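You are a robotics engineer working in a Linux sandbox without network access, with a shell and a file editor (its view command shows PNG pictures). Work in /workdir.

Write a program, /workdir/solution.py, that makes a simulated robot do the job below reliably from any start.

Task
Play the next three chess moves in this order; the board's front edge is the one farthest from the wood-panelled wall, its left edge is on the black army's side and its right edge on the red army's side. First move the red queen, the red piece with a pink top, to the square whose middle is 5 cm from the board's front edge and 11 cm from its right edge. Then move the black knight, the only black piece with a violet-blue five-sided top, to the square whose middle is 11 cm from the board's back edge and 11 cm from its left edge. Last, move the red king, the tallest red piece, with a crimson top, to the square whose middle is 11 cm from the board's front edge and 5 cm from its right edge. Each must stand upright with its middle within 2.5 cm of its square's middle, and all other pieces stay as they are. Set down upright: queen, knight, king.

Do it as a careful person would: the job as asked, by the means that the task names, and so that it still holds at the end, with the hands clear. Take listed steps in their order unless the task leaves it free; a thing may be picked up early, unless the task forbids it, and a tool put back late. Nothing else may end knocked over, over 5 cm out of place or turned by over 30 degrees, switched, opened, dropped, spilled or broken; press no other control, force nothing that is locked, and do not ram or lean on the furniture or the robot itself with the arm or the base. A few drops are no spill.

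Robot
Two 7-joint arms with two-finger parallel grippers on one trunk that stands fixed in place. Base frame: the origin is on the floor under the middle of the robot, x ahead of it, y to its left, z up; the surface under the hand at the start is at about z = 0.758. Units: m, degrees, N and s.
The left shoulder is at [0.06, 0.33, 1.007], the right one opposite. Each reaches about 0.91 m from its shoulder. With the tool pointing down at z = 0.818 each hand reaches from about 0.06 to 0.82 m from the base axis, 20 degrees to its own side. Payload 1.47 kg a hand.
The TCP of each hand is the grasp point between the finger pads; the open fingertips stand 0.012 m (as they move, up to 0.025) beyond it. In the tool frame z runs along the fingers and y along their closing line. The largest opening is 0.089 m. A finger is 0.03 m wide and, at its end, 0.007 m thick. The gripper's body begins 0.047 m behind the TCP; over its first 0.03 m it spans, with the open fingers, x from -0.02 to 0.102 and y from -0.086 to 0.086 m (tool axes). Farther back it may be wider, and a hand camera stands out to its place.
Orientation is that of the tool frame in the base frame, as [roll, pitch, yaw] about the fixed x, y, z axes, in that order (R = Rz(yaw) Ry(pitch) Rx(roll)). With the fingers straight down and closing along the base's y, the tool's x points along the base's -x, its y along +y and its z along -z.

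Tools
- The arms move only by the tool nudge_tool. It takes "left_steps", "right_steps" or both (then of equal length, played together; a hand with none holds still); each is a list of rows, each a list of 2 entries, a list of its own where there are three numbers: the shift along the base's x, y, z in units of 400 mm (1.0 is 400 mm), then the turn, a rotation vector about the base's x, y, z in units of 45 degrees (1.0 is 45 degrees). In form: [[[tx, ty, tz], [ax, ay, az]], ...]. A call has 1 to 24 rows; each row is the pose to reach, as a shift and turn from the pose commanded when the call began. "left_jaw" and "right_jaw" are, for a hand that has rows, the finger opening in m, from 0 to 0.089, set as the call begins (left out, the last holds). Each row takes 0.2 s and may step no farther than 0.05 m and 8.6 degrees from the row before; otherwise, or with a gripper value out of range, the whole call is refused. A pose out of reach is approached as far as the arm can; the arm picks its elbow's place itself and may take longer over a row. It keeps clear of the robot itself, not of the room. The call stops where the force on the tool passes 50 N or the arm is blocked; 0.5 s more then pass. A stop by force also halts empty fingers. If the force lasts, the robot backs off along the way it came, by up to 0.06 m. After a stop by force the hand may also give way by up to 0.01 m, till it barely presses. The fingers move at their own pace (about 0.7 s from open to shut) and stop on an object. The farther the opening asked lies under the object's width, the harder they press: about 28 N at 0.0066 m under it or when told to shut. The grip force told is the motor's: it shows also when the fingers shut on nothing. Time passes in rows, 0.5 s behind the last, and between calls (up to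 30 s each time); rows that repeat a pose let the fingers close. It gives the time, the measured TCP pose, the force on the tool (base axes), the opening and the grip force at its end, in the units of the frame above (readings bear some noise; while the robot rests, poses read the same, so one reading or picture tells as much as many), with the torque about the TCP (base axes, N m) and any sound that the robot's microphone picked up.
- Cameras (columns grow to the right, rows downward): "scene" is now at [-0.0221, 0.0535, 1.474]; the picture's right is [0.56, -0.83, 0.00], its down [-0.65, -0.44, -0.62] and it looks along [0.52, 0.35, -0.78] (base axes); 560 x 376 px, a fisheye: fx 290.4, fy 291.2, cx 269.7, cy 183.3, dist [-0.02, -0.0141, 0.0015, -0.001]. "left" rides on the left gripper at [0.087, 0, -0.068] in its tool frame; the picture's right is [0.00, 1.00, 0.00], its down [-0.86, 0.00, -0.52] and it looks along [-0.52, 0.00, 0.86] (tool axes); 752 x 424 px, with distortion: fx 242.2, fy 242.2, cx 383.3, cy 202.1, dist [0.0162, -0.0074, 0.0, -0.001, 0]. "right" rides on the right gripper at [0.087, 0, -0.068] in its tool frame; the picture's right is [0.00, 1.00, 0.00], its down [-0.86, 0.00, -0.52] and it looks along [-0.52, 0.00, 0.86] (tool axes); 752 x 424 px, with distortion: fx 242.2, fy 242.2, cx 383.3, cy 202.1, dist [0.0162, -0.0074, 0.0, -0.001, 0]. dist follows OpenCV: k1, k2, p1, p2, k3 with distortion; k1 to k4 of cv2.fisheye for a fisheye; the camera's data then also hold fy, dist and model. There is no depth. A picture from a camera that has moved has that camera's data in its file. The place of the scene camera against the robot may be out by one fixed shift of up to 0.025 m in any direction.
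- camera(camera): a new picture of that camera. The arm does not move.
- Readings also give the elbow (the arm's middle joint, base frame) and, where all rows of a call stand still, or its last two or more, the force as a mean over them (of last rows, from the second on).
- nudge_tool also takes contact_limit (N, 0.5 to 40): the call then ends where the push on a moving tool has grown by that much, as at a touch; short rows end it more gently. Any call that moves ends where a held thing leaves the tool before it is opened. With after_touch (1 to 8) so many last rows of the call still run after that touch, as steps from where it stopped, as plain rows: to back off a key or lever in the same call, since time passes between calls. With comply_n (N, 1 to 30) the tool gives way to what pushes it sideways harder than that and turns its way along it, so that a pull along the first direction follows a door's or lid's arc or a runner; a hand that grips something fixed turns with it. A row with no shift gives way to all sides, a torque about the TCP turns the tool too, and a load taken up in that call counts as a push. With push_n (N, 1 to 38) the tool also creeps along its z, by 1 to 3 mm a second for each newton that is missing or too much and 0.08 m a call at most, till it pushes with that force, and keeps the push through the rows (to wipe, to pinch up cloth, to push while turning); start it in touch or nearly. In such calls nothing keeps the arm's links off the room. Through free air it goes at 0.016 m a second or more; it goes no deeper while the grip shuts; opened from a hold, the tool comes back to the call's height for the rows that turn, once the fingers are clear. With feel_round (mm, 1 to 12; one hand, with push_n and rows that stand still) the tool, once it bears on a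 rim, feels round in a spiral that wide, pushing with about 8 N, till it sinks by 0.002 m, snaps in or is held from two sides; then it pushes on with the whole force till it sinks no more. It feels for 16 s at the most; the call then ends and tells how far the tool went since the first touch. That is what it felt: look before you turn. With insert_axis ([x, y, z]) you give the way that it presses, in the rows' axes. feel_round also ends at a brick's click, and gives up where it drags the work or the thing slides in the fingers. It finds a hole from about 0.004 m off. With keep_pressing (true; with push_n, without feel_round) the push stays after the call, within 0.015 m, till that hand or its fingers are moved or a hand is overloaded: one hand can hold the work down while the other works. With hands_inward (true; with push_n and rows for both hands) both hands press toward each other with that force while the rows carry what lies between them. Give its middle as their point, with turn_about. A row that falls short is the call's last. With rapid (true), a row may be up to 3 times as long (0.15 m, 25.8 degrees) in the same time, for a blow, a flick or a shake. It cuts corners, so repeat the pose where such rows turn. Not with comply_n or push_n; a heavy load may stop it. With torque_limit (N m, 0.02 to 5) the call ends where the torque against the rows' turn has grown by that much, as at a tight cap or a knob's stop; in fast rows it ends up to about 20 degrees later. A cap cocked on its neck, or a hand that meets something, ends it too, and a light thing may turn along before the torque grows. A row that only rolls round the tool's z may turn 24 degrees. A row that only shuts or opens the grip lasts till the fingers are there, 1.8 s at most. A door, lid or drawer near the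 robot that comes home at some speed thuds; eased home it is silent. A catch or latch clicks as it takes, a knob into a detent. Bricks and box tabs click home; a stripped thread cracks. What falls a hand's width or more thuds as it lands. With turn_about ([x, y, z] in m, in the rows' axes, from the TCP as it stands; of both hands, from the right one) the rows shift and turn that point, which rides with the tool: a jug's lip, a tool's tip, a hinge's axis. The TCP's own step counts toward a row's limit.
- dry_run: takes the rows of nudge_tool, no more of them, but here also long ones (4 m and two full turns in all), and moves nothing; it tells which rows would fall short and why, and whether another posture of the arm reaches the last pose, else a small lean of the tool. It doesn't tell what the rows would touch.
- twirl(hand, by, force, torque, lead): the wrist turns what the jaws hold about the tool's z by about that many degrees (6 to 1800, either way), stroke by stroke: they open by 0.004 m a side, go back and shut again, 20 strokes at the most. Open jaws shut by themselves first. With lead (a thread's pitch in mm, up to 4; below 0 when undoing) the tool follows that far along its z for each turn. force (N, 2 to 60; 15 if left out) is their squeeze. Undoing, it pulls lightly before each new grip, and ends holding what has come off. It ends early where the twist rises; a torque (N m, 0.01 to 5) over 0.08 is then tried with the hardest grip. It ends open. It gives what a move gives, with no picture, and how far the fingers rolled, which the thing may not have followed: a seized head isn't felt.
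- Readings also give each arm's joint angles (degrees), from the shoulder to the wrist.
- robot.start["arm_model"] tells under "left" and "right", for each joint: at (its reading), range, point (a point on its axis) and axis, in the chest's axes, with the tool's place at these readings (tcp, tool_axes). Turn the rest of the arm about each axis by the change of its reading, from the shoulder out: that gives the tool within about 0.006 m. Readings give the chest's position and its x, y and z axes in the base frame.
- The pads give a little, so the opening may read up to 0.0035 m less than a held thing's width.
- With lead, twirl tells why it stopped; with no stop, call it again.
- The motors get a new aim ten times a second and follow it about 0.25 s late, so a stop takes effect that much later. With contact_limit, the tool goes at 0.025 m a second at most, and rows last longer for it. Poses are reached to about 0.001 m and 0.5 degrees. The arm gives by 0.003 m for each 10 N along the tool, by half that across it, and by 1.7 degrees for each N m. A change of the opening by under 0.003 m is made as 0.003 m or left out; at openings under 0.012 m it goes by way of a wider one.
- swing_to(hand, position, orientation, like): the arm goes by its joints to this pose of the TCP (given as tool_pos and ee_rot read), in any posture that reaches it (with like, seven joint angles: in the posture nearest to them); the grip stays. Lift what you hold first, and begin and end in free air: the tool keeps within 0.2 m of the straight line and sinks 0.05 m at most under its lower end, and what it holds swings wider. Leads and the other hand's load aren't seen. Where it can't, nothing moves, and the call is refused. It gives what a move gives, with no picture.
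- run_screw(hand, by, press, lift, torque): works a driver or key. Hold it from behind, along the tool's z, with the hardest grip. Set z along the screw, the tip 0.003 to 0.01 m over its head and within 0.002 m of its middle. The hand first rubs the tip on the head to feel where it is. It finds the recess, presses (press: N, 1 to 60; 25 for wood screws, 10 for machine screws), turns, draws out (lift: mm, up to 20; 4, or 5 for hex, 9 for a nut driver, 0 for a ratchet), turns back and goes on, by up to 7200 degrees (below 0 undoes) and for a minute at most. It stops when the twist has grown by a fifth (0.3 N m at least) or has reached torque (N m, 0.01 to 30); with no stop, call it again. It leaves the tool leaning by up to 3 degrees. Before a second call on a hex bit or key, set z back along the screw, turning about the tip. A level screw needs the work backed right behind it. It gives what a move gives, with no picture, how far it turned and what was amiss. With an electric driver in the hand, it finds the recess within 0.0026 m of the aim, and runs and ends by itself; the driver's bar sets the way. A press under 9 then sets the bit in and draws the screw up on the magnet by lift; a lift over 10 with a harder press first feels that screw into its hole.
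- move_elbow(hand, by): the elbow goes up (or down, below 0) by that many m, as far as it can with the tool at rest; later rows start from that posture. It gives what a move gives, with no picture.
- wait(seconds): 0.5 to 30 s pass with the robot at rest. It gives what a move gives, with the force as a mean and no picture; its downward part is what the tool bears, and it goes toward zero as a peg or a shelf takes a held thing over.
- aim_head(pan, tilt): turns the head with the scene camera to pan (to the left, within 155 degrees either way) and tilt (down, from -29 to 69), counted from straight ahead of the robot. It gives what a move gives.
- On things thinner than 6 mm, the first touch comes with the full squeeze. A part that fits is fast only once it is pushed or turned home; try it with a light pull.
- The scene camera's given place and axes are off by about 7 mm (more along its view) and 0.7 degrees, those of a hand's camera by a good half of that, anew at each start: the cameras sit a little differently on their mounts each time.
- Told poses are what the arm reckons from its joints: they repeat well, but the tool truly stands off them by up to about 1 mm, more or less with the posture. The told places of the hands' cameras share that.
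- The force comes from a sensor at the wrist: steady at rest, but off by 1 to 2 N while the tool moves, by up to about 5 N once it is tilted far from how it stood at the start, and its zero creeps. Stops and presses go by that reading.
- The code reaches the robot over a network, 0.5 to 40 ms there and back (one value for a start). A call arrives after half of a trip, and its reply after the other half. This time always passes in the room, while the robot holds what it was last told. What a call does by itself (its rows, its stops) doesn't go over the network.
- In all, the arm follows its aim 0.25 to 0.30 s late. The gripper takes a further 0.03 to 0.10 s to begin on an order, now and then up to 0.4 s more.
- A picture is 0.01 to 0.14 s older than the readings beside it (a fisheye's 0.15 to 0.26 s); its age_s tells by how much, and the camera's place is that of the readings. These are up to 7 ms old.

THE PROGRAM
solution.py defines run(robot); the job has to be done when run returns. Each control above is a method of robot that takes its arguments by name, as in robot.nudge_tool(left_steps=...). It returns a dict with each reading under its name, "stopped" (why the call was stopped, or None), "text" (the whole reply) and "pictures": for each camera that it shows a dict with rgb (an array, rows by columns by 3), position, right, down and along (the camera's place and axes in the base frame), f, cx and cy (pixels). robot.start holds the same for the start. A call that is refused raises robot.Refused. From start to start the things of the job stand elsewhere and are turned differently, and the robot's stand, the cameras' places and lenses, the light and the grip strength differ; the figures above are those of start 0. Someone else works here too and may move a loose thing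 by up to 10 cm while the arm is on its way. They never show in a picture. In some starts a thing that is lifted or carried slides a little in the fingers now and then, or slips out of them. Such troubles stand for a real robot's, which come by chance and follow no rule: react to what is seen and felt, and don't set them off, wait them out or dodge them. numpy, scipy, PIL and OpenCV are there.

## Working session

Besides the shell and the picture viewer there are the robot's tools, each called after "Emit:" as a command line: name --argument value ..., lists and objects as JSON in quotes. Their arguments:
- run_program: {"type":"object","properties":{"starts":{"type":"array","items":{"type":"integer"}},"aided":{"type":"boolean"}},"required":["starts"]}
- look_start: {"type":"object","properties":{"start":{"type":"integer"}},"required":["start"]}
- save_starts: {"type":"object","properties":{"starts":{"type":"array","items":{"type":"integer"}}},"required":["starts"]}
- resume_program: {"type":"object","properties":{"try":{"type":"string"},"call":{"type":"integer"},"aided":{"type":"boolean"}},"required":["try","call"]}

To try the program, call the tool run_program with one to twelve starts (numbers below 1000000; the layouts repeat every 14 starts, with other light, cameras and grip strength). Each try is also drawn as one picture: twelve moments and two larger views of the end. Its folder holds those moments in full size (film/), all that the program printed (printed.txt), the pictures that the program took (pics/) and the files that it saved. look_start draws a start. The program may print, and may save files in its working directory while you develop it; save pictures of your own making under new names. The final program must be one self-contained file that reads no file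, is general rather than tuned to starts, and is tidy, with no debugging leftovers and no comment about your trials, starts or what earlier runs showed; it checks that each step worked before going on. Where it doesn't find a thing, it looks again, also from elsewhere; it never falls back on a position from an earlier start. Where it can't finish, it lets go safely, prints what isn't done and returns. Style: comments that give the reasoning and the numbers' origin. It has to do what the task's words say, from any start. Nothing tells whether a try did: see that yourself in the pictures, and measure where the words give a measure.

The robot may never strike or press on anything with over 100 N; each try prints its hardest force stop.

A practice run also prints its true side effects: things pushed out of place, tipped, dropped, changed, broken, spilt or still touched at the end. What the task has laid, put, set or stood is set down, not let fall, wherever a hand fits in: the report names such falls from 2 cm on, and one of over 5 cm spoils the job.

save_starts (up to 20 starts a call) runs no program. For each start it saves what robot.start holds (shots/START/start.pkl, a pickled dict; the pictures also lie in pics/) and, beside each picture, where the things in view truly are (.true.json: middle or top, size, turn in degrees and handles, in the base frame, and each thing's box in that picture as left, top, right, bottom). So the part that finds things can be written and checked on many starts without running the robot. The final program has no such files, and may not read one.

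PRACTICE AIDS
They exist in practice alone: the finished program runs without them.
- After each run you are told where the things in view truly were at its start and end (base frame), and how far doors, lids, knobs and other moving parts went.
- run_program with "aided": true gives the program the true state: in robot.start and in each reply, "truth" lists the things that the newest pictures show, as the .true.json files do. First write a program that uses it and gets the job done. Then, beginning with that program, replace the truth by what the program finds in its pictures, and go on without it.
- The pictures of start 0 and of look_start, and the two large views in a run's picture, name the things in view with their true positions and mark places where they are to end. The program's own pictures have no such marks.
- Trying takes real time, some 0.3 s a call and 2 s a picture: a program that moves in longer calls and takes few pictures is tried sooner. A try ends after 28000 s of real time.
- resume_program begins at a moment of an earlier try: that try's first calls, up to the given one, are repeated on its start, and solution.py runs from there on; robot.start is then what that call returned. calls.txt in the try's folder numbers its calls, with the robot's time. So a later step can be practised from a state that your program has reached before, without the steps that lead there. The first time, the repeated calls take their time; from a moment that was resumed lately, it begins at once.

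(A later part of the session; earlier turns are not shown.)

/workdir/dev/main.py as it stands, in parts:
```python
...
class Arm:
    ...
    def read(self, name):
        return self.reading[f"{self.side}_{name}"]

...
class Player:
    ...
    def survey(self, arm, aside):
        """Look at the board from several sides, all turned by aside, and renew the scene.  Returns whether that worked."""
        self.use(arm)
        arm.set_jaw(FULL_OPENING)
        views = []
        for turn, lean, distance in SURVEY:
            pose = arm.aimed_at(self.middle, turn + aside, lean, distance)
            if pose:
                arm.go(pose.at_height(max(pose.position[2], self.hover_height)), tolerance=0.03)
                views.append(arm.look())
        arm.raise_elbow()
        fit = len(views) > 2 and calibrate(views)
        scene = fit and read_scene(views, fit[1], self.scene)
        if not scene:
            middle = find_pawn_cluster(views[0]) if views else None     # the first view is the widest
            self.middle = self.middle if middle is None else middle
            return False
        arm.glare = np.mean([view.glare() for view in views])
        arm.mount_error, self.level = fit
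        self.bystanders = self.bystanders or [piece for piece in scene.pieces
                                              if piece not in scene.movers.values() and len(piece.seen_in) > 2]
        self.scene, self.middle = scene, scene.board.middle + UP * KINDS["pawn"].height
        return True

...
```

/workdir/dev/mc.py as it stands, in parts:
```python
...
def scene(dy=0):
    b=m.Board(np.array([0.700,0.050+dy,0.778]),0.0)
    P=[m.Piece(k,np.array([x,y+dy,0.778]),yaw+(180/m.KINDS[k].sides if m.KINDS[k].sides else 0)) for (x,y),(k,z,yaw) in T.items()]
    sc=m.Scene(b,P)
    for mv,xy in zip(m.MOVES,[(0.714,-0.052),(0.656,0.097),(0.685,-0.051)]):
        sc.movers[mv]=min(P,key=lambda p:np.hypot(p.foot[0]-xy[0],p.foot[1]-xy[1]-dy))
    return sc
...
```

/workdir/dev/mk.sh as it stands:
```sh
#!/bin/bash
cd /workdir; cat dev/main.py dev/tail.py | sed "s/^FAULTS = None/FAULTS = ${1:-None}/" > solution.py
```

Emit:
run_program --starts '[3,4,5,7]'

```text
start 3: the program ran to its end; ended at 244 s after 149 calls; force stops 0; side effects: none; picture: runs/015_start3/film.png
truly, at the start (base frame, m): chess queen middle [0.714, -0.052, 0.801], turned -31.0 degrees; chess square g5 top [0.63, 0.034, 0.778], turned -90.0 degrees; chess knight middle [0.656, 0.097, 0.798], turned -78.0 degrees; chess square d4 top [0.712, 0.066, 0.778], turned -90.0 degrees; chess king middle [0.685, -0.051, 0.803], turned -48.0 degrees; chess square e7 top [0.686, -0.022, 0.778], turned -90.0 degrees; chess rook middle [0.596, 0.148, 0.795], turned -90.0 degrees; chess pawn middle [0.601, 0.12, 0.793], turned -52.0 degrees; chess pawn middle [0.627, 0.12, 0.793], turned 60.0 degrees; chess bishop middle [0.659, 0.147, 0.798], turned 2.0 degrees; chess pawn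 middle [0.654, 0.122, 0.793], turned -60.0 degrees; usb plug middle [0.573, 0.278, 0.762], turned -124.0 degrees; chess king middle [0.686, 0.154, 0.803], turned -10.0 degrees; chess pawn middle [0.681, 0.121, 0.793], turned 0.0 degrees; chess pawn middle [0.604, -0.021, 0.793], turned -98.0 degrees; chess queen middle [0.712, 0.155, 0.801], turned -60.0 degrees
truly, at the end (base frame, m): chess queen middle [0.631, 0.033, 0.801], turned -63.0 degrees; chess square g5 top [0.63, 0.034, 0.778], turned -90.0 degrees; chess knight middle [0.714, 0.066, 0.798], turned -78.0 degrees; chess square d4 top [0.712, 0.066, 0.778], turned -90.0 degrees; chess king middle [0.687, -0.023, 0.803], turned -47.0 degrees; chess square e7 top [0.686, -0.022, 0.778], turned -90.0 degrees; usb lead middle [0.722, 0.357, 0.76]; clock start key middle [0.786, -0.505, 0.787], slid to -0.0 (shut 0.0, open 0.002); usb plug middle [0.573, 0.278, 0.762], turned -124.0 degrees; clock minutes key middle [0.786, -0.55, 0.787], slid to -0.0 (shut 0.0, open 0.002); clock rocker middle [0.813, -0.55, 0.787], turned to 6.0 degrees (shut -6.0, open 6.0); clock clear key middle [0.786, -0.595, 0.787], slid to -0.0 (shut 0.0, open 0.002); clock battery lid middle [0.85, -0.55, 0.787], turned to -0.0 degrees (shut 0.0, open 110.0); chess clock middle [0.82, -0.55, 0.764], turned -90.0 degrees; chess king middle [0.686, 0.154, 0.803], turned -10.0 degrees; chess rook middle [0.596, 0.148, 0.795], turned -90.0 degrees
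truly, parts that move: clock start key slides from 0 (shut) to 2 (open) mm: -0 at the start, -0 to -0 on the way, -0 at the end; clock rocker turns from -6 (shut) to 6 (open) degrees: 6 at the start, 6 to 6 on the way, 6 at the end; clock clear key slides from 0 (shut) to 2 (open) mm: -0 at the start, -0 to -0 on the way, -0 at the end; clock battery lid turns from 0 (shut) to 110 (open) degrees: -0 at the start, -0 to -0 on the way, -0 at the end; chess board half turns from 0 (shut) to 180 (open) degrees: 0 at the start, 0 to 0 on the way, 0 at the end; clock minutes key slides from 0 (shut) to 2 (open) mm: -0 at the start, -0 to -0 on the way, -0 at the end
 S l 31 [121, 66, 29]
 S r 31 [122, 66, 30]
queen 713,-53,777 r h8 l5 up25 |20.8 0|20.8 -0|20.8 0|20.8 -0|19.5 3|down 0.5 True S r 31 [3, 66, 30]
FAULT moved knight to 743,92,777 |20.5 1|20.5 1|20.5 1|20.5 1|down 0.2 True
knight 653,97,777 l h-90 l10 up15 Looking again: the knight is not where it was.
 S l 31 [3, 40, 30]
knight 742,93,777 l h-57 l10 up15 |20.5 0|20.5 0|20.5 -0|down 0.6 True S l 31 [3, 0, 29]
king 684,-52,777 r h5 l5 up15 |19.5 1|19.5 1|down 0.4 True S r 31 [3, 0, 2]
The red queen's move is done.
The black knight's move is done.
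The red king's move is done.

start 4: the program ran to its end; ended at 290 s after 177 calls; force stops 0; side effects: none; picture: runs/015_start4/film.png
truly, at the start (base frame, m): chess queen middle [0.714, -0.152, 0.801], turned -31.0 degrees; chess square g5 top [0.63, -0.066, 0.778], turned -90.0 degrees; chess knight middle [0.656, -0.003, 0.798], turned -78.0 degrees; chess square d4 top [0.712, -0.034, 0.778], turned -90.0 degrees; chess king middle [0.685, -0.151, 0.803], turned -48.0 degrees; chess square e7 top [0.686, -0.122, 0.778], turned -90.0 degrees; chess rook middle [0.596, 0.048, 0.795], turned -90.0 degrees; chess pawn middle [0.601, 0.02, 0.793], turned -52.0 degrees; usb plug middle [0.573, 0.178, 0.762], turned -124.0 degrees; chess pawn middle [0.627, 0.02, 0.793], turned 60.0 degrees; chess bishop middle [0.659, 0.047, 0.798], turned 2.0 degrees; chess pawn middle [0.654, 0.022, 0.793], turned -60.0 degrees; chess king middle [0.686, 0.054, 0.803], turned -10.0 degrees; chess pawn middle [0.681, 0.021, 0.793], turned 0.0 degrees; chess rook middle [0.604, -0.152, 0.795], turned -91.0 degrees; chess queen middle [0.712, 0.055, 0.801], turned -60.0 degrees
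truly, at the end (base frame, m): chess queen middle [0.629, -0.066, 0.801], turned -31.0 degrees; chess square g5 top [0.63, -0.066, 0.778], turned -90.0 degrees; chess knight middle [0.714, -0.034, 0.798], turned -80.0 degrees; chess square d4 top [0.712, -0.034, 0.778], turned -90.0 degrees; chess king middle [0.685, -0.122, 0.803], turned -47.0 degrees; chess square e7 top [0.686, -0.122, 0.778], turned -90.0 degrees; usb lead middle [0.722, 0.257, 0.76]; clock start key middle [0.786, -0.605, 0.787], slid to -0.0 (shut 0.0, open 0.002); chess knight middle [0.632, -0.153, 0.798], turned -60.0 degrees; chess rook middle [0.604, -0.152, 0.795], turned -91.0 degrees; chess bishop middle [0.657, -0.15, 0.798], turned -4.0 degrees; clock minutes key middle [0.786, -0.65, 0.787], slid to -0.0 (shut 0.0, open 0.002); usb plug middle [0.573, 0.178, 0.762], turned -124.0 degrees; chess bishop middle [0.743, -0.152, 0.798], turned -32.0 degrees; clock rocker middle [0.813, -0.65, 0.787], turned to 6.0 degrees (shut -6.0, open 6.0); chess pawn middle [0.628, -0.122, 0.793], turned -140.0 degrees
truly, parts that move: clock start key slides from 0 (shut) to 2 (open) mm: -0 at the start, -0 to -0 on the way, -0 at the end; clock minutes key slides from 0 (shut) to 2 (open) mm: -0 at the start, -0 to -0 on the way, -0 at the end; clock rocker turns from -6 (shut) to 6 (open) degrees: 6 at the start, 6 to 6 on the way, 6 at the end; chess board half turns from 0 (shut) to 180 (open) degrees: 0 at the start, 0 to 0 on the way, 0 at the end
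 S r 31 [122, 66, 30]
FAULT blocked knight to 629,-66,777 |20.5 -0|20.5 0|20.5 0|down 0.6 True
Looking again: (injected).
 S r 31 [121, 90, 30]
knight 628,-66,778 r h108 l0 up15 |19.8 1|19.8 0|19.8 0|down 0.2 True S r 31 [121, 135, 30]
queen 714,-152,777 r h12 l0 up25 |20.5 0|20.5 0|20.5 0|20.5 -0|20.5 0|down 0.3 True S r 31 [0, 135, 30]
 S l 31 [1, 134, 29]
knight 593,-97,776 l h-58 l15 up15 |20.5 0|20.5 1|20.5 -0|20.5 0|20.5 0|20.5 1|down 0.3 True S l 31 [1, 1, 28]
king 684,-150,776 r h5 l0 up15 |19.5 -0|19.5 -0|19.5 -0|down 0.1 True S r 31 [0, 1, 0]
The red queen's move is done.
The black knight's move is done.
The red king's move is done.

start 5: the program ran to its end; ended at 248 s after 155 calls; force stops 0; side effects: none; picture: runs/015_start5/film.png
truly, at the start (base frame, m): chess queen middle [0.714, -0.102, 0.801], turned -31.0 degrees; chess square g5 top [0.63, -0.016, 0.778], turned -90.0 degrees; chess knight middle [0.656, 0.047, 0.798], turned -78.0 degrees; chess square d4 top [0.712, 0.016, 0.778], turned -90.0 degrees; chess king middle [0.685, -0.101, 0.803], turned -48.0 degrees; chess square e7 top [0.686, -0.072, 0.778], turned -90.0 degrees; chess rook middle [0.596, 0.098, 0.795], turned -90.0 degrees; chess pawn middle [0.601, 0.07, 0.793], turned -52.0 degrees; chess pawn middle [0.627, 0.07, 0.793], turned 60.0 degrees; chess bishop middle [0.659, 0.097, 0.798], turned 2.0 degrees; usb plug middle [0.573, 0.228, 0.762], turned -124.0 degrees; chess pawn middle [0.654, 0.072, 0.793], turned -60.0 degrees; chess king middle [0.686, 0.104, 0.803], turned -10.0 degrees; chess rook middle [0.604, -0.102, 0.795], turned -91.0 degrees; chess pawn middle [0.681, 0.071, 0.793], turned 0.0 degrees; chess pawn middle [0.604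, -0.071, 0.793], turned -98.0 degrees
truly, at the end (base frame, m): chess queen middle [0.63, -0.016, 0.801], turned -32.0 degrees; chess square g5 top [0.63, -0.016, 0.778], turned -90.0 degrees; chess knight middle [0.715, 0.016, 0.798], turned -77.0 degrees; chess square d4 top [0.712, 0.016, 0.778], turned -90.0 degrees; chess king middle [0.685, -0.071, 0.803], turned -47.0 degrees; chess square e7 top [0.686, -0.072, 0.778], turned -90.0 degrees; usb lead middle [0.722, 0.307, 0.76]; clock start key middle [0.786, -0.555, 0.787], slid to -0.0 (shut 0.0, open 0.002); usb plug middle [0.573, 0.228, 0.762], turned -124.0 degrees; clock minutes key middle [0.786, -0.6, 0.787], slid to -0.0 (shut 0.0, open 0.002); clock rocker middle [0.813, -0.6, 0.787], turned to 6.0 degrees (shut -6.0, open 6.0); clock clear key middle [0.786, -0.645, 0.787], slid to -0.0 (shut 0.0, open 0.002); clock battery lid middle [0.85, -0.6, 0.787], turned to -0.0 degrees (shut 0.0, open 110.0); chess clock middle [0.82, -0.6, 0.764], turned -90.0 degrees; chess knight middle [0.632, -0.103, 0.798], turned -60.0 degrees; chess king middle [0.686, 0.104, 0.803], turned -10.0 degrees
truly, parts that move: clock start key slides from 0 (shut) to 2 (open) mm: -0 at the start, -0 to -0 on the way, -0 at the end; clock minutes key slides from 0 (shut) to 2 (open) mm: -0 at the start, -0 to -0 on the way, -0 at the end; clock rocker turns from -6 (shut) to 6 (open) degrees: 6 at the start, 6 to 6 on the way, 6 at the end; clock clear key slides from 0 (shut) to 2 (open) mm: -0 at the start, -0 to -0 on the way, -0 at the end; clock battery lid turns from 0 (shut) to 110 (open) degrees: -0 at the start, -0 to -0 on the way, -0 at the end; chess board half turns from 0 (shut) to 180 (open) degrees: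 0 at the start, 0 to 0 on the way, 0 at the end
 S r 31 [121, 66, 29]
FAULT blocked knight to 629,-19,778 |20.4 1|20.4 0|20.4 0|down 0.6 True
Looking again: (injected).
 S r 31 [121, 90, 30]
knight 629,-19,778 r h-4 l5 up15 |19.6 0|19.6 1|19.6 1|down 0.2 True S r 31 [122, 52, 30]
queen 715,-102,778 r h8 l5 up25 |20.9 -0|20.9 0|20.9 -0|20.9 -0|20.9 -0|down 0.7 True S r 31 [1, 52, 29]
knight 674,-19,779 r h-5 l15 up15 |19.6 1|19.6 1|19.6 1|down -0.1 True S r 31 [1, 1, 29]
king 685,-101,778 r h5 l0 up15 |19.6 -1|19.6 0|down 0.2 True S r 31 [1, 1, 1]
The red queen's move is done.
The black knight's move is done.
The red king's move is done.

start 7: the program ran to its end; ended at 234 s after 146 calls; force stops 0; side effects: none; picture: runs/015_start7/film.png
truly, at the start (base frame, m): chess queen middle [0.714, -0.152, 0.801], turned -31.0 degrees; chess square g5 top [0.63, -0.066, 0.778], turned -90.0 degrees; chess knight middle [0.656, -0.003, 0.798], turned -78.0 degrees; chess square d4 top [0.712, -0.034, 0.778], turned -90.0 degrees; chess king middle [0.685, -0.151, 0.803], turned -48.0 degrees; chess square e7 top [0.686, -0.122, 0.778], turned -90.0 degrees; usb plug middle [0.573, 0.178, 0.762], turned -124.0 degrees; chess rook middle [0.596, 0.048, 0.795], turned -90.0 degrees; chess pawn middle [0.601, 0.02, 0.793], turned -52.0 degrees; chess bishop middle [0.659, 0.047, 0.798], turned 2.0 degrees; chess pawn middle [0.627, 0.02, 0.793], turned 60.0 degrees; chess king middle [0.686, 0.054, 0.803], turned -10.0 degrees; chess pawn middle [0.654, 0.022, 0.793], turned -60.0 degrees; chess rook middle [0.604, -0.152, 0.795], turned -91.0 degrees; chess queen middle [0.712, 0.056, 0.801], turned -60.0 degrees; chess knight middle [0.632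, -0.153, 0.798], turned -60.0 degrees
truly, at the end (base frame, m): chess queen middle [0.629, -0.067, 0.801], turned -48.0 degrees; chess square g5 top [0.63, -0.066, 0.778], turned -90.0 degrees; chess knight middle [0.714, -0.033, 0.798], turned -78.0 degrees; chess square d4 top [0.712, -0.034, 0.778], turned -90.0 degrees; chess king middle [0.684, -0.123, 0.803], turned -48.0 degrees; chess square e7 top [0.686, -0.122, 0.778], turned -90.0 degrees; usb lead middle [0.721, 0.257, 0.76]; clock start key middle [0.786, -0.605, 0.787], slid to -0.0 (shut 0.0, open 0.002); chess knight middle [0.632, -0.153, 0.798], turned -60.0 degrees; chess rook middle [0.604, -0.152, 0.795], turned -91.0 degrees; chess bishop middle [0.657, -0.15, 0.798], turned -4.0 degrees; clock minutes key middle [0.786, -0.65, 0.787], slid to -0.0 (shut 0.0, open 0.002); usb plug middle [0.573, 0.178, 0.762], turned -124.0 degrees; clock rocker middle [0.813, -0.649, 0.787], turned to 6.0 degrees (shut -6.0, open 6.0); chess bishop middle [0.743, -0.151, 0.798], turned -32.0 degrees; chess pawn middle [0.628, -0.121, 0.793], turned -140.0 degrees
truly, parts that move: clock start key slides from 0 (shut) to 2 (open) mm: -0 at the start, -0 to -0 on the way, -0 at the end; clock minutes key slides from 0 (shut) to 2 (open) mm: -0 at the start, -0 to -0 on the way, -0 at the end; clock rocker turns from -6 (shut) to 6 (open) degrees: 6 at the start, 6 to 6 on the way, 6 at the end; chess board half turns from 0 (shut) to 180 (open) degrees: 0 at the start, 0 to 0 on the way, 0 at the end
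 S r 31 [121, 66, 29]
FAULT moved queen to 728,-242,757 |17.8 0|17.8 0|17.8 -0|17.8 0|down 0.4 True
queen 714,-153,777 r h12 l0 up25 Looking again: the queen is not where it was.
 S r 31 [202, 66, 30]
queen 728,-243,757 r h12 l0 up35 |17.8 1|17.8 0|17.8 -0|17.8 1|17.8 1|17.8 1|17.8 1|17.8 1|17.8 0|17.8 0|down 0.6 True S r 31 [2, 66, 30]
knight 655,-3,777 r h86 l15 up15 |20.3 -0|20.3 0|20.3 0|down -0.5 True S r 31 [1, 0, 29]
king 685,-152,777 r h5 l0 up15 |19.6 -0|19.6 -0|19.6 0|down 0.3 True S r 31 [1, 0, 1]
The red queen's move is done.
The black knight's move is done.
The red king's move is done.
```

```bash
cd /workdir && python - <<'EOF'
s=open('dev/main.py').read()
a='"""Look at the board from several sides, all turned by aside, and renew the scene.  Returns whether that worked."""'
assert a in s
s=s.replace(a,'"""Renew the scene from several views, all turned by aside.  Returns whether they show the board."""')
open('dev/main.py','w').write(s)
EOF
dev/mk.sh; python -c "import solution"; grep -n '^FAULTS' solution.py
```

```text
1041:FAULTS = None
```

Emit:
run_program --starts '[1003,5210,20417,77123,123456,250001,384912,500009,640777,731954,888888,999331]'

```text
start 1003: the program ran to its end; ended at 193 s after 116 calls; force stops 0; side effects: none; picture: runs/016_start1003/film.png
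truly, at the start (base frame, m): chess queen middle [0.714, -0.052, 0.801], turned -31.0 degrees; chess square g5 top [0.63, 0.034, 0.778], turned -90.0 degrees; chess knight middle [0.656, 0.097, 0.798], turned -78.0 degrees; chess square d4 top [0.712, 0.066, 0.778], turned -90.0 degrees; chess king middle [0.685, -0.051, 0.803], turned -48.0 degrees; chess square e7 top [0.686, -0.022, 0.778], turned -90.0 degrees; chess rook middle [0.596, 0.148, 0.795], turned -90.0 degrees; chess pawn middle [0.601, 0.12, 0.793], turned -52.0 degrees; chess pawn middle [0.627, 0.12, 0.793], turned 60.0 degrees; usb plug middle [0.573, 0.278, 0.762], turned -124.0 degrees; chess bishop middle [0.659, 0.147, 0.798], turned 2.0 degrees; chess pawn middle [0.654, 0.122, 0.793], turned -60.0 degrees; chess rook middle [0.604, -0.052, 0.795], turned -91.0 degrees; chess king middle [0.686, 0.154, 0.803], turned -10.0 degrees; chess knight middle [0.632, -0.053, 0.798], turned -60.0 degrees; chess pawn middle [0.604, -0.021, 0.793], turned -98.0 degrees
truly, at the end (base frame, m): chess queen middle [0.63, 0.033, 0.801], turned -31.0 degrees; chess square g5 top [0.63, 0.034, 0.778], turned -90.0 degrees; chess knight middle [0.713, 0.064, 0.798], turned -78.0 degrees; chess square d4 top [0.712, 0.066, 0.778], turned -90.0 degrees; chess king middle [0.684, -0.022, 0.803], turned -48.0 degrees; chess square e7 top [0.686, -0.022, 0.778], turned -90.0 degrees; usb lead middle [0.722, 0.357, 0.76]; clock start key middle [0.786, -0.505, 0.787], slid to -0.0 (shut 0.0, open 0.002); usb plug middle [0.573, 0.278, 0.762], turned -124.0 degrees; clock minutes key middle [0.786, -0.55, 0.787], slid to -0.0 (shut 0.0, open 0.002); clock rocker middle [0.813, -0.55, 0.787], turned to 6.0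 degrees (shut -6.0, open 6.0); clock clear key middle [0.786, -0.595, 0.787], slid to -0.0 (shut 0.0, open 0.002); clock battery lid middle [0.85, -0.55, 0.787], turned to -0.0 degrees (shut 0.0, open 110.0); chess clock middle [0.82, -0.55, 0.764], turned -90.0 degrees; chess king middle [0.686, 0.154, 0.803], turned -10.0 degrees; chess rook middle [0.596, 0.148, 0.795], turned -90.0 degrees
truly, parts that move: clock start key slides from 0 (shut) to 2 (open) mm: -0 at the start, -0 to -0 on the way, -0 at the end; clock minutes key slides from 0 (shut) to 2 (open) mm: -0 at the start, -0 to -0 on the way, -0 at the end; clock rocker turns from -6 (shut) to 6 (open) degrees: 6 at the start, 6 to 6 on the way, 6 at the end; clock clear key slides from 0 (shut) to 2 (open) mm: -0 at the start, -0 to -0 on the way, -0 at the end; clock battery lid turns from 0 (shut) to 110 (open) degrees: -0 at the start, -0 to -0 on the way, -0 at the end; chess board half turns from 0 (shut) to 180 (open) degrees: 0 at the start, 0 to 0 on the way, 0 at the end
 S l 31 [121, 66, 29]
 S r 31 [121, 66, 29]
queen 714,-53,777 r h8 l10 up19 |20.9 0|20.9 -0|20.9 0|20.9 -0|20.9 1|down 0.2 True S r 31 [1, 66, 29]
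knight 653,96,777 l h-90 l10 up15 |20.3 1|20.3 1|20.3 0|down 0.0 True S l 31 [1, 3, 29]
king 684,-51,776 r h5 l5 up15 |19.7 -1|19.7 -0|down 0.2 True S r 31 [1, 3, 1]
The red queen's move is done.
The black knight's move is done.
The red king's move is done.

start 5210: the program ran to its end; ended at 194 s after 117 calls; force stops 0; side effects: none; picture: runs/016_start5210/film.png
truly, at the start (base frame, m): chess queen middle [0.714, -0.102, 0.801], turned -31.0 degrees; chess square g5 top [0.63, -0.016, 0.778], turned -90.0 degrees; chess knight middle [0.656, 0.047, 0.798], turned -78.0 degrees; chess square d4 top [0.712, 0.016, 0.778], turned -90.0 degrees; chess king middle [0.685, -0.101, 0.803], turned -48.0 degrees; chess square e7 top [0.686, -0.072, 0.778], turned -90.0 degrees; chess king middle [0.686, 0.104, 0.803], turned -10.0 degrees; chess bishop middle [0.659, 0.097, 0.798], turned 2.0 degrees; usb plug middle [0.573, 0.228, 0.762], turned -124.0 degrees; chess rook middle [0.596, 0.098, 0.795], turned -90.0 degrees; chess queen middle [0.712, 0.105, 0.801], turned -60.0 degrees; chess pawn middle [0.627, 0.07, 0.793], turned 60.0 degrees; chess pawn middle [0.654, 0.072, 0.793], turned -60.0 degrees; chess pawn middle [0.601, 0.07, 0.793], turned -52.0 degrees; chess bishop middle [0.735, 0.101, 0.798], turned 10.0 degrees; chess pawn middle [0.681, 0.071, 0.793], turned 0.0 degrees
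truly, at the end (base frame, m): chess queen middle [0.629, -0.016, 0.801], turned -32.0 degrees; chess square g5 top [0.63, -0.016, 0.778], turned -90.0 degrees; chess knight middle [0.714, 0.015, 0.798], turned -79.0 degrees; chess square d4 top [0.712, 0.016, 0.778], turned -90.0 degrees; chess king middle [0.683, -0.074, 0.803], turned -48.0 degrees; chess square e7 top [0.686, -0.072, 0.778], turned -90.0 degrees; usb lead middle [0.722, 0.307, 0.76]; usb plug middle [0.573, 0.228, 0.762], turned -124.0 degrees; clock rocker middle [0.813, -0.6, 0.787], turned to 6.0 degrees (shut -6.0, open 6.0); clock battery lid middle [0.85, -0.6, 0.787], turned to -0.0 degrees (shut 0.0, open 110.0); chess clock middle [0.82, -0.6, 0.764], turned -90.0 degrees; chess knight middle [0.632, -0.103, 0.798], turned -60.0 degrees; chess king middle [0.686, 0.104, 0.803], turned -10.0 degrees; chess rook middle [0.604, -0.102, 0.795], turned -91.0 degrees; chess bishop middle [0.657, -0.1, 0.798], turned -4.0 degrees; chess rook middle [0.596, 0.098, 0.795], turned -90.0 degrees
truly, parts that move: clock minutes key slides from 0 (shut) to 2 (open) mm: -0 at the start, -0 to -0 on the way, -0 at the end; clock rocker turns from -6 (shut) to 6 (open) degrees: 6 at the start, 6 to 6 on the way, 6 at the end; clock clear key slides from 0 (shut) to 2 (open) mm: -0 at the start, -0 to -0 on the way, -0 at the end; clock battery lid turns from 0 (shut) to 110 (open) degrees: -0 at the start, -0 to -0 on the way, -0 at the end; chess board half turns from 0 (shut) to 180 (open) degrees: 0 at the start, 0 to 0 on the way, 0 at the end
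 S r 31 [122, 66, 30]
queen 715,-102,778 r h8 l5 up25 |20.6 1|20.6 1|20.6 1|20.6 0|20.6 0|down 0.6 True S r 31 [0, 66, 30]
 S l 31 [1, 66, 30]
knight 654,47,777 l h-90 l20 up15 |20.3 1|20.3 1|20.3 0|down -0.0 True S l 31 [1, 1, 29]
king 685,-102,778 r h5 l0 up15 |19.6 -0|19.6 -0|19.6 -0|down 0.2 True S r 31 [1, 1, 3]
The red queen's move is done.
The black knight's move is done.
The red king's move is done.

start 20417: the program ran to its end; ended at 189 s after 117 calls; force stops 0; side effects: none; picture: runs/016_start20417/film.png
truly, at the start (base frame, m): chess queen middle [0.714, -0.102, 0.801], turned -31.0 degrees; chess square g5 top [0.63, -0.016, 0.778], turned -90.0 degrees; chess knight middle [0.656, 0.047, 0.798], turned -78.0 degrees; chess square d4 top [0.712, 0.016, 0.778], turned -90.0 degrees; chess king middle [0.685, -0.101, 0.803], turned -48.0 degrees; chess square e7 top [0.686, -0.072, 0.778], turned -90.0 degrees; chess rook middle [0.604, -0.102, 0.795], turned -91.0 degrees; chess rook middle [0.596, 0.098, 0.795], turned -90.0 degrees; usb plug middle [0.573, 0.228, 0.762], turned -124.0 degrees; chess pawn middle [0.604, -0.071, 0.793], turned -98.0 degrees; chess knight middle [0.632, -0.103, 0.798], turned -60.0 degrees; chess pawn middle [0.601, 0.07, 0.793], turned -52.0 degrees; chess pawn middle [0.628, -0.072, 0.793], turned -140.0 degrees; chess pawn middle [0.627, 0.07, 0.793], turned 60.0 degrees; chess bishop middle [0.657, -0.1, 0.798], turned -4.0 degrees; chess bishop middle [0.659, 0.097, 0.798], turned 2.0 degrees
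truly, at the end (base frame, m): chess queen middle [0.628, -0.016, 0.801], turned -31.0 degrees; chess square g5 top [0.63, -0.016, 0.778], turned -90.0 degrees; chess knight middle [0.713, 0.016, 0.798], turned -77.0 degrees; chess square d4 top [0.712, 0.016, 0.778], turned -90.0 degrees; chess king middle [0.684, -0.071, 0.803], turned -47.0 degrees; chess square e7 top [0.686, -0.072, 0.778], turned -90.0 degrees; usb lead middle [0.722, 0.307, 0.76]; clock start key middle [0.786, -0.555, 0.787], slid to -0.0 (shut 0.0, open 0.002); usb plug middle [0.573, 0.228, 0.762], turned -124.0 degrees; clock minutes key middle [0.786, -0.6, 0.787], slid to -0.0 (shut 0.0, open 0.002); clock rocker middle [0.813, -0.6, 0.787], turned to 6.0 degrees (shut -6.0, open 6.0); clock clear key middle [0.786, -0.645, 0.787], slid to -0.0 (shut 0.0, open 0.002); clock battery lid middle [0.85, -0.6, 0.787], turned to -0.0 degrees (shut 0.0, open 110.0); chess clock middle [0.82, -0.6, 0.764], turned -90.0 degrees; chess knight middle [0.632, -0.103, 0.798], turned -60.0 degrees; chess king middle [0.686, 0.104, 0.803], turned -10.0 degrees
truly, parts that move: clock start key slides from 0 (shut) to 2 (open) mm: -0 at the start, -0 to -0 on the way, -0 at the end; clock minutes key slides from 0 (shut) to 2 (open) mm: -0 at the start, -0 to -0 on the way, -0 at the end; clock rocker turns from -6 (shut) to 6 (open) degrees: 6 at the start, 6 to 6 on the way, 6 at the end; clock clear key slides from 0 (shut) to 2 (open) mm: -0 at the start, -0 to -0 on the way, -0 at the end; clock battery lid turns from 0 (shut) to 110 (open) degrees: -0 at the start, -0 to -0 on the way, -0 at the end; chess board half turns from 0 (shut) to 180 (open) degrees: 0 at the start, 0 to 0 on the way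, 0 at the end
 S r 31 [121, 66, 30]
queen 714,-103,777 r h8 l5 up25 |20.8 -0|20.8 -1|20.8 -1|20.8 -1|20.8 -1|down 0.0 True S r 31 [0, 66, 30]
 S l 31 [1, 66, 30]
knight 654,48,778 l h-90 l20 up15 |20.5 1|20.5 0|20.5 0|down 0.7 True S l 31 [1, 0, 29]
king 684,-102,777 r h5 l0 up15 |19.7 -1|19.7 -1|19.7 -1|down -0.2 True S r 31 [0, 0, 2]
The red queen's move is done.
The black knight's move is done.
The red king's move is done.

start 77123: the program ran to its end; ended at 195 s after 118 calls; force stops 0; side effects: none; picture: runs/016_start77123/film.png
truly, at the start (base frame, m): chess queen middle [0.714, -0.102, 0.801], turned -31.0 degrees; chess square g5 top [0.63, -0.016, 0.778], turned -90.0 degrees; chess knight middle [0.656, 0.047, 0.798], turned -78.0 degrees; chess square d4 top [0.712, 0.016, 0.778], turned -90.0 degrees; chess king middle [0.685, -0.101, 0.803], turned -48.0 degrees; chess square e7 top [0.686, -0.072, 0.778], turned -90.0 degrees; chess rook middle [0.596, 0.098, 0.795], turned -90.0 degrees; usb plug middle [0.573, 0.228, 0.762], turned -124.0 degrees; chess pawn middle [0.601, 0.07, 0.793], turned -52.0 degrees; chess bishop middle [0.659, 0.097, 0.798], turned 2.0 degrees; chess pawn middle [0.627, 0.07, 0.793], turned 60.0 degrees; chess king middle [0.686, 0.104, 0.803], turned -10.0 degrees; chess pawn middle [0.654, 0.072, 0.793], turned -60.0 degrees; chess pawn middle [0.681, 0.071, 0.793], turned 0.0 degrees; chess queen middle [0.712, 0.105, 0.801], turned -60.0 degrees; chess pawn middle [0.708, 0.07, 0.793], turned 30.0 degrees
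truly, at the end (base frame, m): chess queen middle [0.63, -0.016, 0.801], turned -32.0 degrees; chess square g5 top [0.63, -0.016, 0.778], turned -90.0 degrees; chess knight middle [0.714, 0.016, 0.798], turned -78.0 degrees; chess square d4 top [0.712, 0.016, 0.778], turned -90.0 degrees; chess king middle [0.684, -0.073, 0.803], turned -47.0 degrees; chess square e7 top [0.686, -0.072, 0.778], turned -90.0 degrees; usb lead middle [0.722, 0.307, 0.76]; clock start key middle [0.786, -0.555, 0.787], slid to -0.0 (shut 0.0, open 0.002); usb plug middle [0.573, 0.228, 0.762], turned -124.0 degrees; clock minutes key middle [0.786, -0.6, 0.787], slid to -0.0 (shut 0.0, open 0.002); clock rocker middle [0.813, -0.6, 0.787], turned to 6.0 degrees (shut -6.0, open 6.0); clock clear key middle [0.786, -0.645, 0.787], slid to -0.0 (shut 0.0, open 0.002); clock battery lid middle [0.85, -0.6, 0.787], turned to -0.0 degrees (shut 0.0, open 110.0); chess clock middle [0.82, -0.6, 0.764], turned -90.0 degrees; chess knight middle [0.632, -0.103, 0.798], turned -60.0 degrees; chess king middle [0.686, 0.104, 0.803], turned -10.0 degrees
truly, parts that move: clock minutes key slides from 0 (shut) to 2 (open) mm: -0 at the start, -0 to -0 on the way, -0 at the end; clock rocker turns from -6 (shut) to 6 (open) degrees: 6 at the start, 6 to 6 on the way, 6 at the end; clock clear key slides from 0 (shut) to 2 (open) mm: -0 at the start, -0 to -0 on the way, -0 at the end; clock battery lid turns from 0 (shut) to 110 (open) degrees: -0 at the start, -0 to -0 on the way, -0 at the end; chess board half turns from 0 (shut) to 180 (open) degrees: 0 at the start, 0 to 0 on the way, 0 at the end; clock start key slides from 0 (shut) to 2 (open) mm: -0 at the start, -0 to -0 on the way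, -0 at the end
 S l 31 [121, 66, 29]
 S r 31 [121, 66, 29]
queen 715,-103,776 r h8 l5 up25 |20.8 2|20.8 2|20.8 1|20.8 1|20.8 1|down 0.8 True S r 31 [1, 66, 29]
knight 655,47,776 l h-90 l20 up15 |20.3 3|20.3 1|20.3 1|down 0.5 True S l 31 [1, 0, 29]
king 685,-102,778 r h5 l0 up15 |19.5 -0|19.5 -0|19.5 -0|down -0.3 True S r 31 [1, 1, 1]
The red queen's move is done.
The black knight's move is done.
The red king's move is done.

start 123456: the program ran to its end; ended at 165 s after 103 calls; force stops 0; side effects: none; picture: runs/016_start123456/film.png
truly, at the start (base frame, m): chess queen middle [0.714, -0.152, 0.801], turned -31.0 degrees; chess square g5 top [0.63, -0.066, 0.778], turned -90.0 degrees; chess knight middle [0.656, -0.003, 0.798], turned -78.0 degrees; chess square d4 top [0.712, -0.034, 0.778], turned -90.0 degrees; chess king middle [0.685, -0.151, 0.803], turned -48.0 degrees; chess square e7 top [0.686, -0.122, 0.778], turned -90.0 degrees; chess rook middle [0.604, -0.152, 0.795], turned -91.0 degrees; chess knight middle [0.632, -0.153, 0.798], turned -60.0 degrees; chess bishop middle [0.657, -0.15, 0.798], turned -4.0 degrees; chess rook middle [0.596, 0.048, 0.795], turned -90.0 degrees; chess pawn middle [0.604, -0.121, 0.793], turned -98.0 degrees; chess pawn middle [0.601, 0.02, 0.793], turned -52.0 degrees; chess pawn middle [0.628, -0.122, 0.793], turned -140.0 degrees; chess pawn middle [0.656, -0.121, 0.793], turned -35.0 degrees; chess pawn middle [0.627, 0.02, 0.793], turned 60.0 degrees; usb plug middle [0.573, 0.178, 0.762], turned -124.0 degrees
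truly, at the end (base frame, m): chess queen middle [0.63, -0.067, 0.801], turned -32.0 degrees; chess square g5 top [0.63, -0.066, 0.778], turned -90.0 degrees; chess knight middle [0.713, -0.033, 0.798], turned -90.0 degrees; chess square d4 top [0.712, -0.034, 0.778], turned -90.0 degrees; chess king middle [0.685, -0.121, 0.803], turned -47.0 degrees; chess square e7 top [0.686, -0.122, 0.778], turned -90.0 degrees; usb lead middle [0.722, 0.257, 0.76]; clock start key middle [0.786, -0.605, 0.787], slid to -0.0 (shut 0.0, open 0.002); chess knight middle [0.632, -0.153, 0.798], turned -60.0 degrees; chess rook middle [0.604, -0.152, 0.795], turned -91.0 degrees; chess bishop middle [0.657, -0.15, 0.798], turned -4.0 degrees; clock minutes key middle [0.786, -0.65, 0.787], slid to -0.0 (shut 0.0, open 0.002); usb plug middle [0.573, 0.178, 0.762], turned -124.0 degrees; clock rocker middle [0.813, -0.65, 0.787], turned to 6.0 degrees (shut -6.0, open 6.0); chess bishop middle [0.743, -0.152, 0.798], turned -32.0 degrees; chess pawn middle [0.628, -0.122, 0.793], turned -140.0 degrees
truly, parts that move: clock start key slides from 0 (shut) to 2 (open) mm: -0 at the start, -0 to -0 on the way, -0 at the end; clock minutes key slides from 0 (shut) to 2 (open) mm: -0 at the start, -0 to -0 on the way, -0 at the end; clock rocker turns from -6 (shut) to 6 (open) degrees: 6 at the start, 6 to 6 on the way, 6 at the end; chess board half turns from 0 (shut) to 180 (open) degrees: 0 at the start, 0 to 0 on the way, 0 at the end
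 S r 31 [121, 66, 30]
queen 714,-153,778 r h12 l0 up25 |20.4 0|20.4 -0|20.4 -0|20.4 -0|20.4 0|down -0.5 True S r 31 [1, 66, 30]
knight 654,-4,778 r h90 l20 up15 |20.4 1|19.5 2|19.5 3|down 0.5 True S r 31 [1, 1, 30]
king 685,-152,778 r h5 l0 up15 |19.5 -0|19.5 -1|19.5 -1|down -0.4 True S r 31 [1, 2, 1]
The red queen's move is done.
The black knight's move is done.
The red king's move is done.

start 250001: the program ran to its end; ended at 191 s after 117 calls; force stops 0; side effects: none; picture: runs/016_start250001/film.png
truly, at the start (base frame, m): chess queen middle [0.714, -0.052, 0.801], turned -31.0 degrees; chess square g5 top [0.63, 0.034, 0.778], turned -90.0 degrees; chess knight middle [0.656, 0.097, 0.798], turned -78.0 degrees; chess square d4 top [0.712, 0.066, 0.778], turned -90.0 degrees; chess king middle [0.685, -0.051, 0.803], turned -48.0 degrees; chess square e7 top [0.686, -0.022, 0.778], turned -90.0 degrees; chess rook middle [0.596, 0.148, 0.795], turned -90.0 degrees; chess pawn middle [0.601, 0.12, 0.793], turned -52.0 degrees; usb plug middle [0.573, 0.278, 0.762], turned -124.0 degrees; chess pawn middle [0.627, 0.12, 0.793], turned 60.0 degrees; chess rook middle [0.604, -0.052, 0.795], turned -91.0 degrees; chess bishop middle [0.659, 0.147, 0.798], turned 2.0 degrees; chess knight middle [0.632, -0.053, 0.798], turned -60.0 degrees; chess pawn middle [0.654, 0.122, 0.793], turned -60.0 degrees; chess pawn middle [0.604, -0.021, 0.793], turned -98.0 degrees; chess king middle [0.686, 0.154, 0.803], turned -10.0 degrees
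truly, at the end (base frame, m): chess queen middle [0.63, 0.033, 0.801], turned -31.0 degrees; chess square g5 top [0.63, 0.034, 0.778], turned -90.0 degrees; chess knight middle [0.714, 0.065, 0.798], turned -78.0 degrees; chess square d4 top [0.712, 0.066, 0.778], turned -90.0 degrees; chess king middle [0.683, -0.023, 0.803], turned -47.0 degrees; chess square e7 top [0.686, -0.022, 0.778], turned -90.0 degrees; usb lead middle [0.722, 0.357, 0.76]; clock start key middle [0.786, -0.505, 0.787], slid to -0.0 (shut 0.0, open 0.002); usb plug middle [0.573, 0.278, 0.762], turned -124.0 degrees; clock minutes key middle [0.786, -0.55, 0.787], slid to -0.0 (shut 0.0, open 0.002); clock rocker middle [0.813, -0.55, 0.787], turned to 6.0 degrees (shut -6.0, open 6.0); clock clear key middle [0.786, -0.595, 0.787], slid to -0.0 (shut 0.0, open 0.002); clock battery lid middle [0.85, -0.55, 0.787], turned to -0.0 degrees (shut 0.0, open 110.0); chess clock middle [0.82, -0.55, 0.764], turned -90.0 degrees; chess king middle [0.686, 0.154, 0.803], turned -10.0 degrees; chess rook middle [0.596, 0.148, 0.795], turned -90.0 degrees
truly, parts that move: clock start key slides from 0 (shut) to 2 (open) mm: -0 at the start, -0 to -0 on the way, -0 at the end; clock minutes key slides from 0 (shut) to 2 (open) mm: -0 at the start, -0 to -0 on the way, -0 at the end; clock rocker turns from -6 (shut) to 6 (open) degrees: 6 at the start, 6 to 6 on the way, 6 at the end; clock clear key slides from 0 (shut) to 2 (open) mm: -0 at the start, -0 to -0 on the way, -0 at the end; clock battery lid turns from 0 (shut) to 110 (open) degrees: -0 at the start, -0 to -0 on the way, -0 at the end; chess board half turns from 0 (shut) to 180 (open) degrees: 0 at the start, 0 to 0 on the way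, 0 at the end
 S l 31 [122, 66, 30]
 S r 31 [121, 66, 29]
queen 714,-53,778 r h4 l10 up19 |20.8 0|20.8 -0|20.8 0|20.8 -0|20.8 -0|down -0.0 True S r 31 [2, 65, 29]
knight 655,96,777 l h-90 l10 up15 |20.4 1|20.4 1|20.4 1|down 0.1 True S l 31 [1, 1, 30]
king 685,-53,778 r h5 l5 up15 |19.6 -2|19.6 -1|down -0.4 True S r 31 [2, 2, 3]
The red queen's move is done.
The black knight's move is done.
The red king's move is done.

start 384912: the program ran to its end; ended at 162 s after 103 calls; force stops 0; side effects: none; picture: runs/016_start384912/film.png
truly, at the start (base frame, m): chess queen middle [0.714, -0.152, 0.801], turned -31.0 degrees; chess square g5 top [0.63, -0.066, 0.778], turned -90.0 degrees; chess knight middle [0.656, -0.003, 0.798], turned -78.0 degrees; chess square d4 top [0.712, -0.034, 0.778], turned -90.0 degrees; chess king middle [0.685, -0.151, 0.803], turned -48.0 degrees; chess square e7 top [0.686, -0.122, 0.778], turned -90.0 degrees; chess rook middle [0.596, 0.048, 0.795], turned -90.0 degrees; chess pawn middle [0.601, 0.02, 0.793], turned -52.0 degrees; chess pawn middle [0.627, 0.02, 0.793], turned 60.0 degrees; usb plug middle [0.573, 0.178, 0.762], turned -124.0 degrees; chess bishop middle [0.659, 0.047, 0.798], turned 2.0 degrees; chess pawn middle [0.654, 0.022, 0.793], turned -60.0 degrees; chess king middle [0.686, 0.054, 0.803], turned -10.0 degrees; chess rook middle [0.604, -0.152, 0.795], turned -91.0 degrees; chess pawn middle [0.681, 0.021, 0.793], turned 0.0 degrees; chess pawn middle [0.604, -0.121, 0.793], turned -98.0 degrees
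truly, at the end (base frame, m): chess queen middle [0.629, -0.065, 0.801], turned -31.0 degrees; chess square g5 top [0.63, -0.066, 0.778], turned -90.0 degrees; chess knight middle [0.714, -0.035, 0.798], turned -78.0 degrees; chess square d4 top [0.712, -0.034, 0.778], turned -90.0 degrees; chess king middle [0.684, -0.121, 0.803], turned -47.0 degrees; chess square e7 top [0.686, -0.122, 0.778], turned -90.0 degrees; usb lead middle [0.722, 0.257, 0.76]; clock start key middle [0.786, -0.605, 0.787], slid to -0.0 (shut 0.0, open 0.002); chess knight middle [0.632, -0.153, 0.798], turned -60.0 degrees; chess rook middle [0.604, -0.152, 0.795], turned -91.0 degrees; chess bishop middle [0.657, -0.15, 0.798], turned -4.0 degrees; clock minutes key middle [0.786, -0.65, 0.787], slid to -0.0 (shut 0.0, open 0.002); usb plug middle [0.573, 0.178, 0.762], turned -124.0 degrees; chess bishop middle [0.743, -0.152, 0.798], turned -32.0 degrees; clock rocker middle [0.813, -0.65, 0.787], turned to 6.0 degrees (shut -6.0, open 6.0); chess pawn middle [0.628, -0.122, 0.793], turned -140.0 degrees
truly, parts that move: clock start key slides from 0 (shut) to 2 (open) mm: -0 at the start, -0 to -0 on the way, -0 at the end; clock minutes key slides from 0 (shut) to 2 (open) mm: -0 at the start, -0 to -0 on the way, -0 at the end; clock rocker turns from -6 (shut) to 6 (open) degrees: 6 at the start, 6 to 6 on the way, 6 at the end; chess board half turns from 0 (shut) to 180 (open) degrees: 0 at the start, 0 to 0 on the way, 0 at the end
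 S r 31 [121, 66, 29]
queen 715,-152,777 r h12 l0 up25 |20.5 -0|20.5 1|20.5 0|20.5 0|20.5 0|down 0.2 True S r 31 [1, 65, 29]
knight 655,-4,777 r h86 l15 up15 |20.5 -1|20.5 -0|20.5 -0|down 0.1 True S r 31 [1, 2, 29]
king 685,-151,776 r h5 l0 up15 |19.5 -1|19.5 -0|19.5 -0|down -0.3 True S r 31 [1, 1, 1]
The red queen's move is done.
The black knight's move is done.
The red king's move is done.

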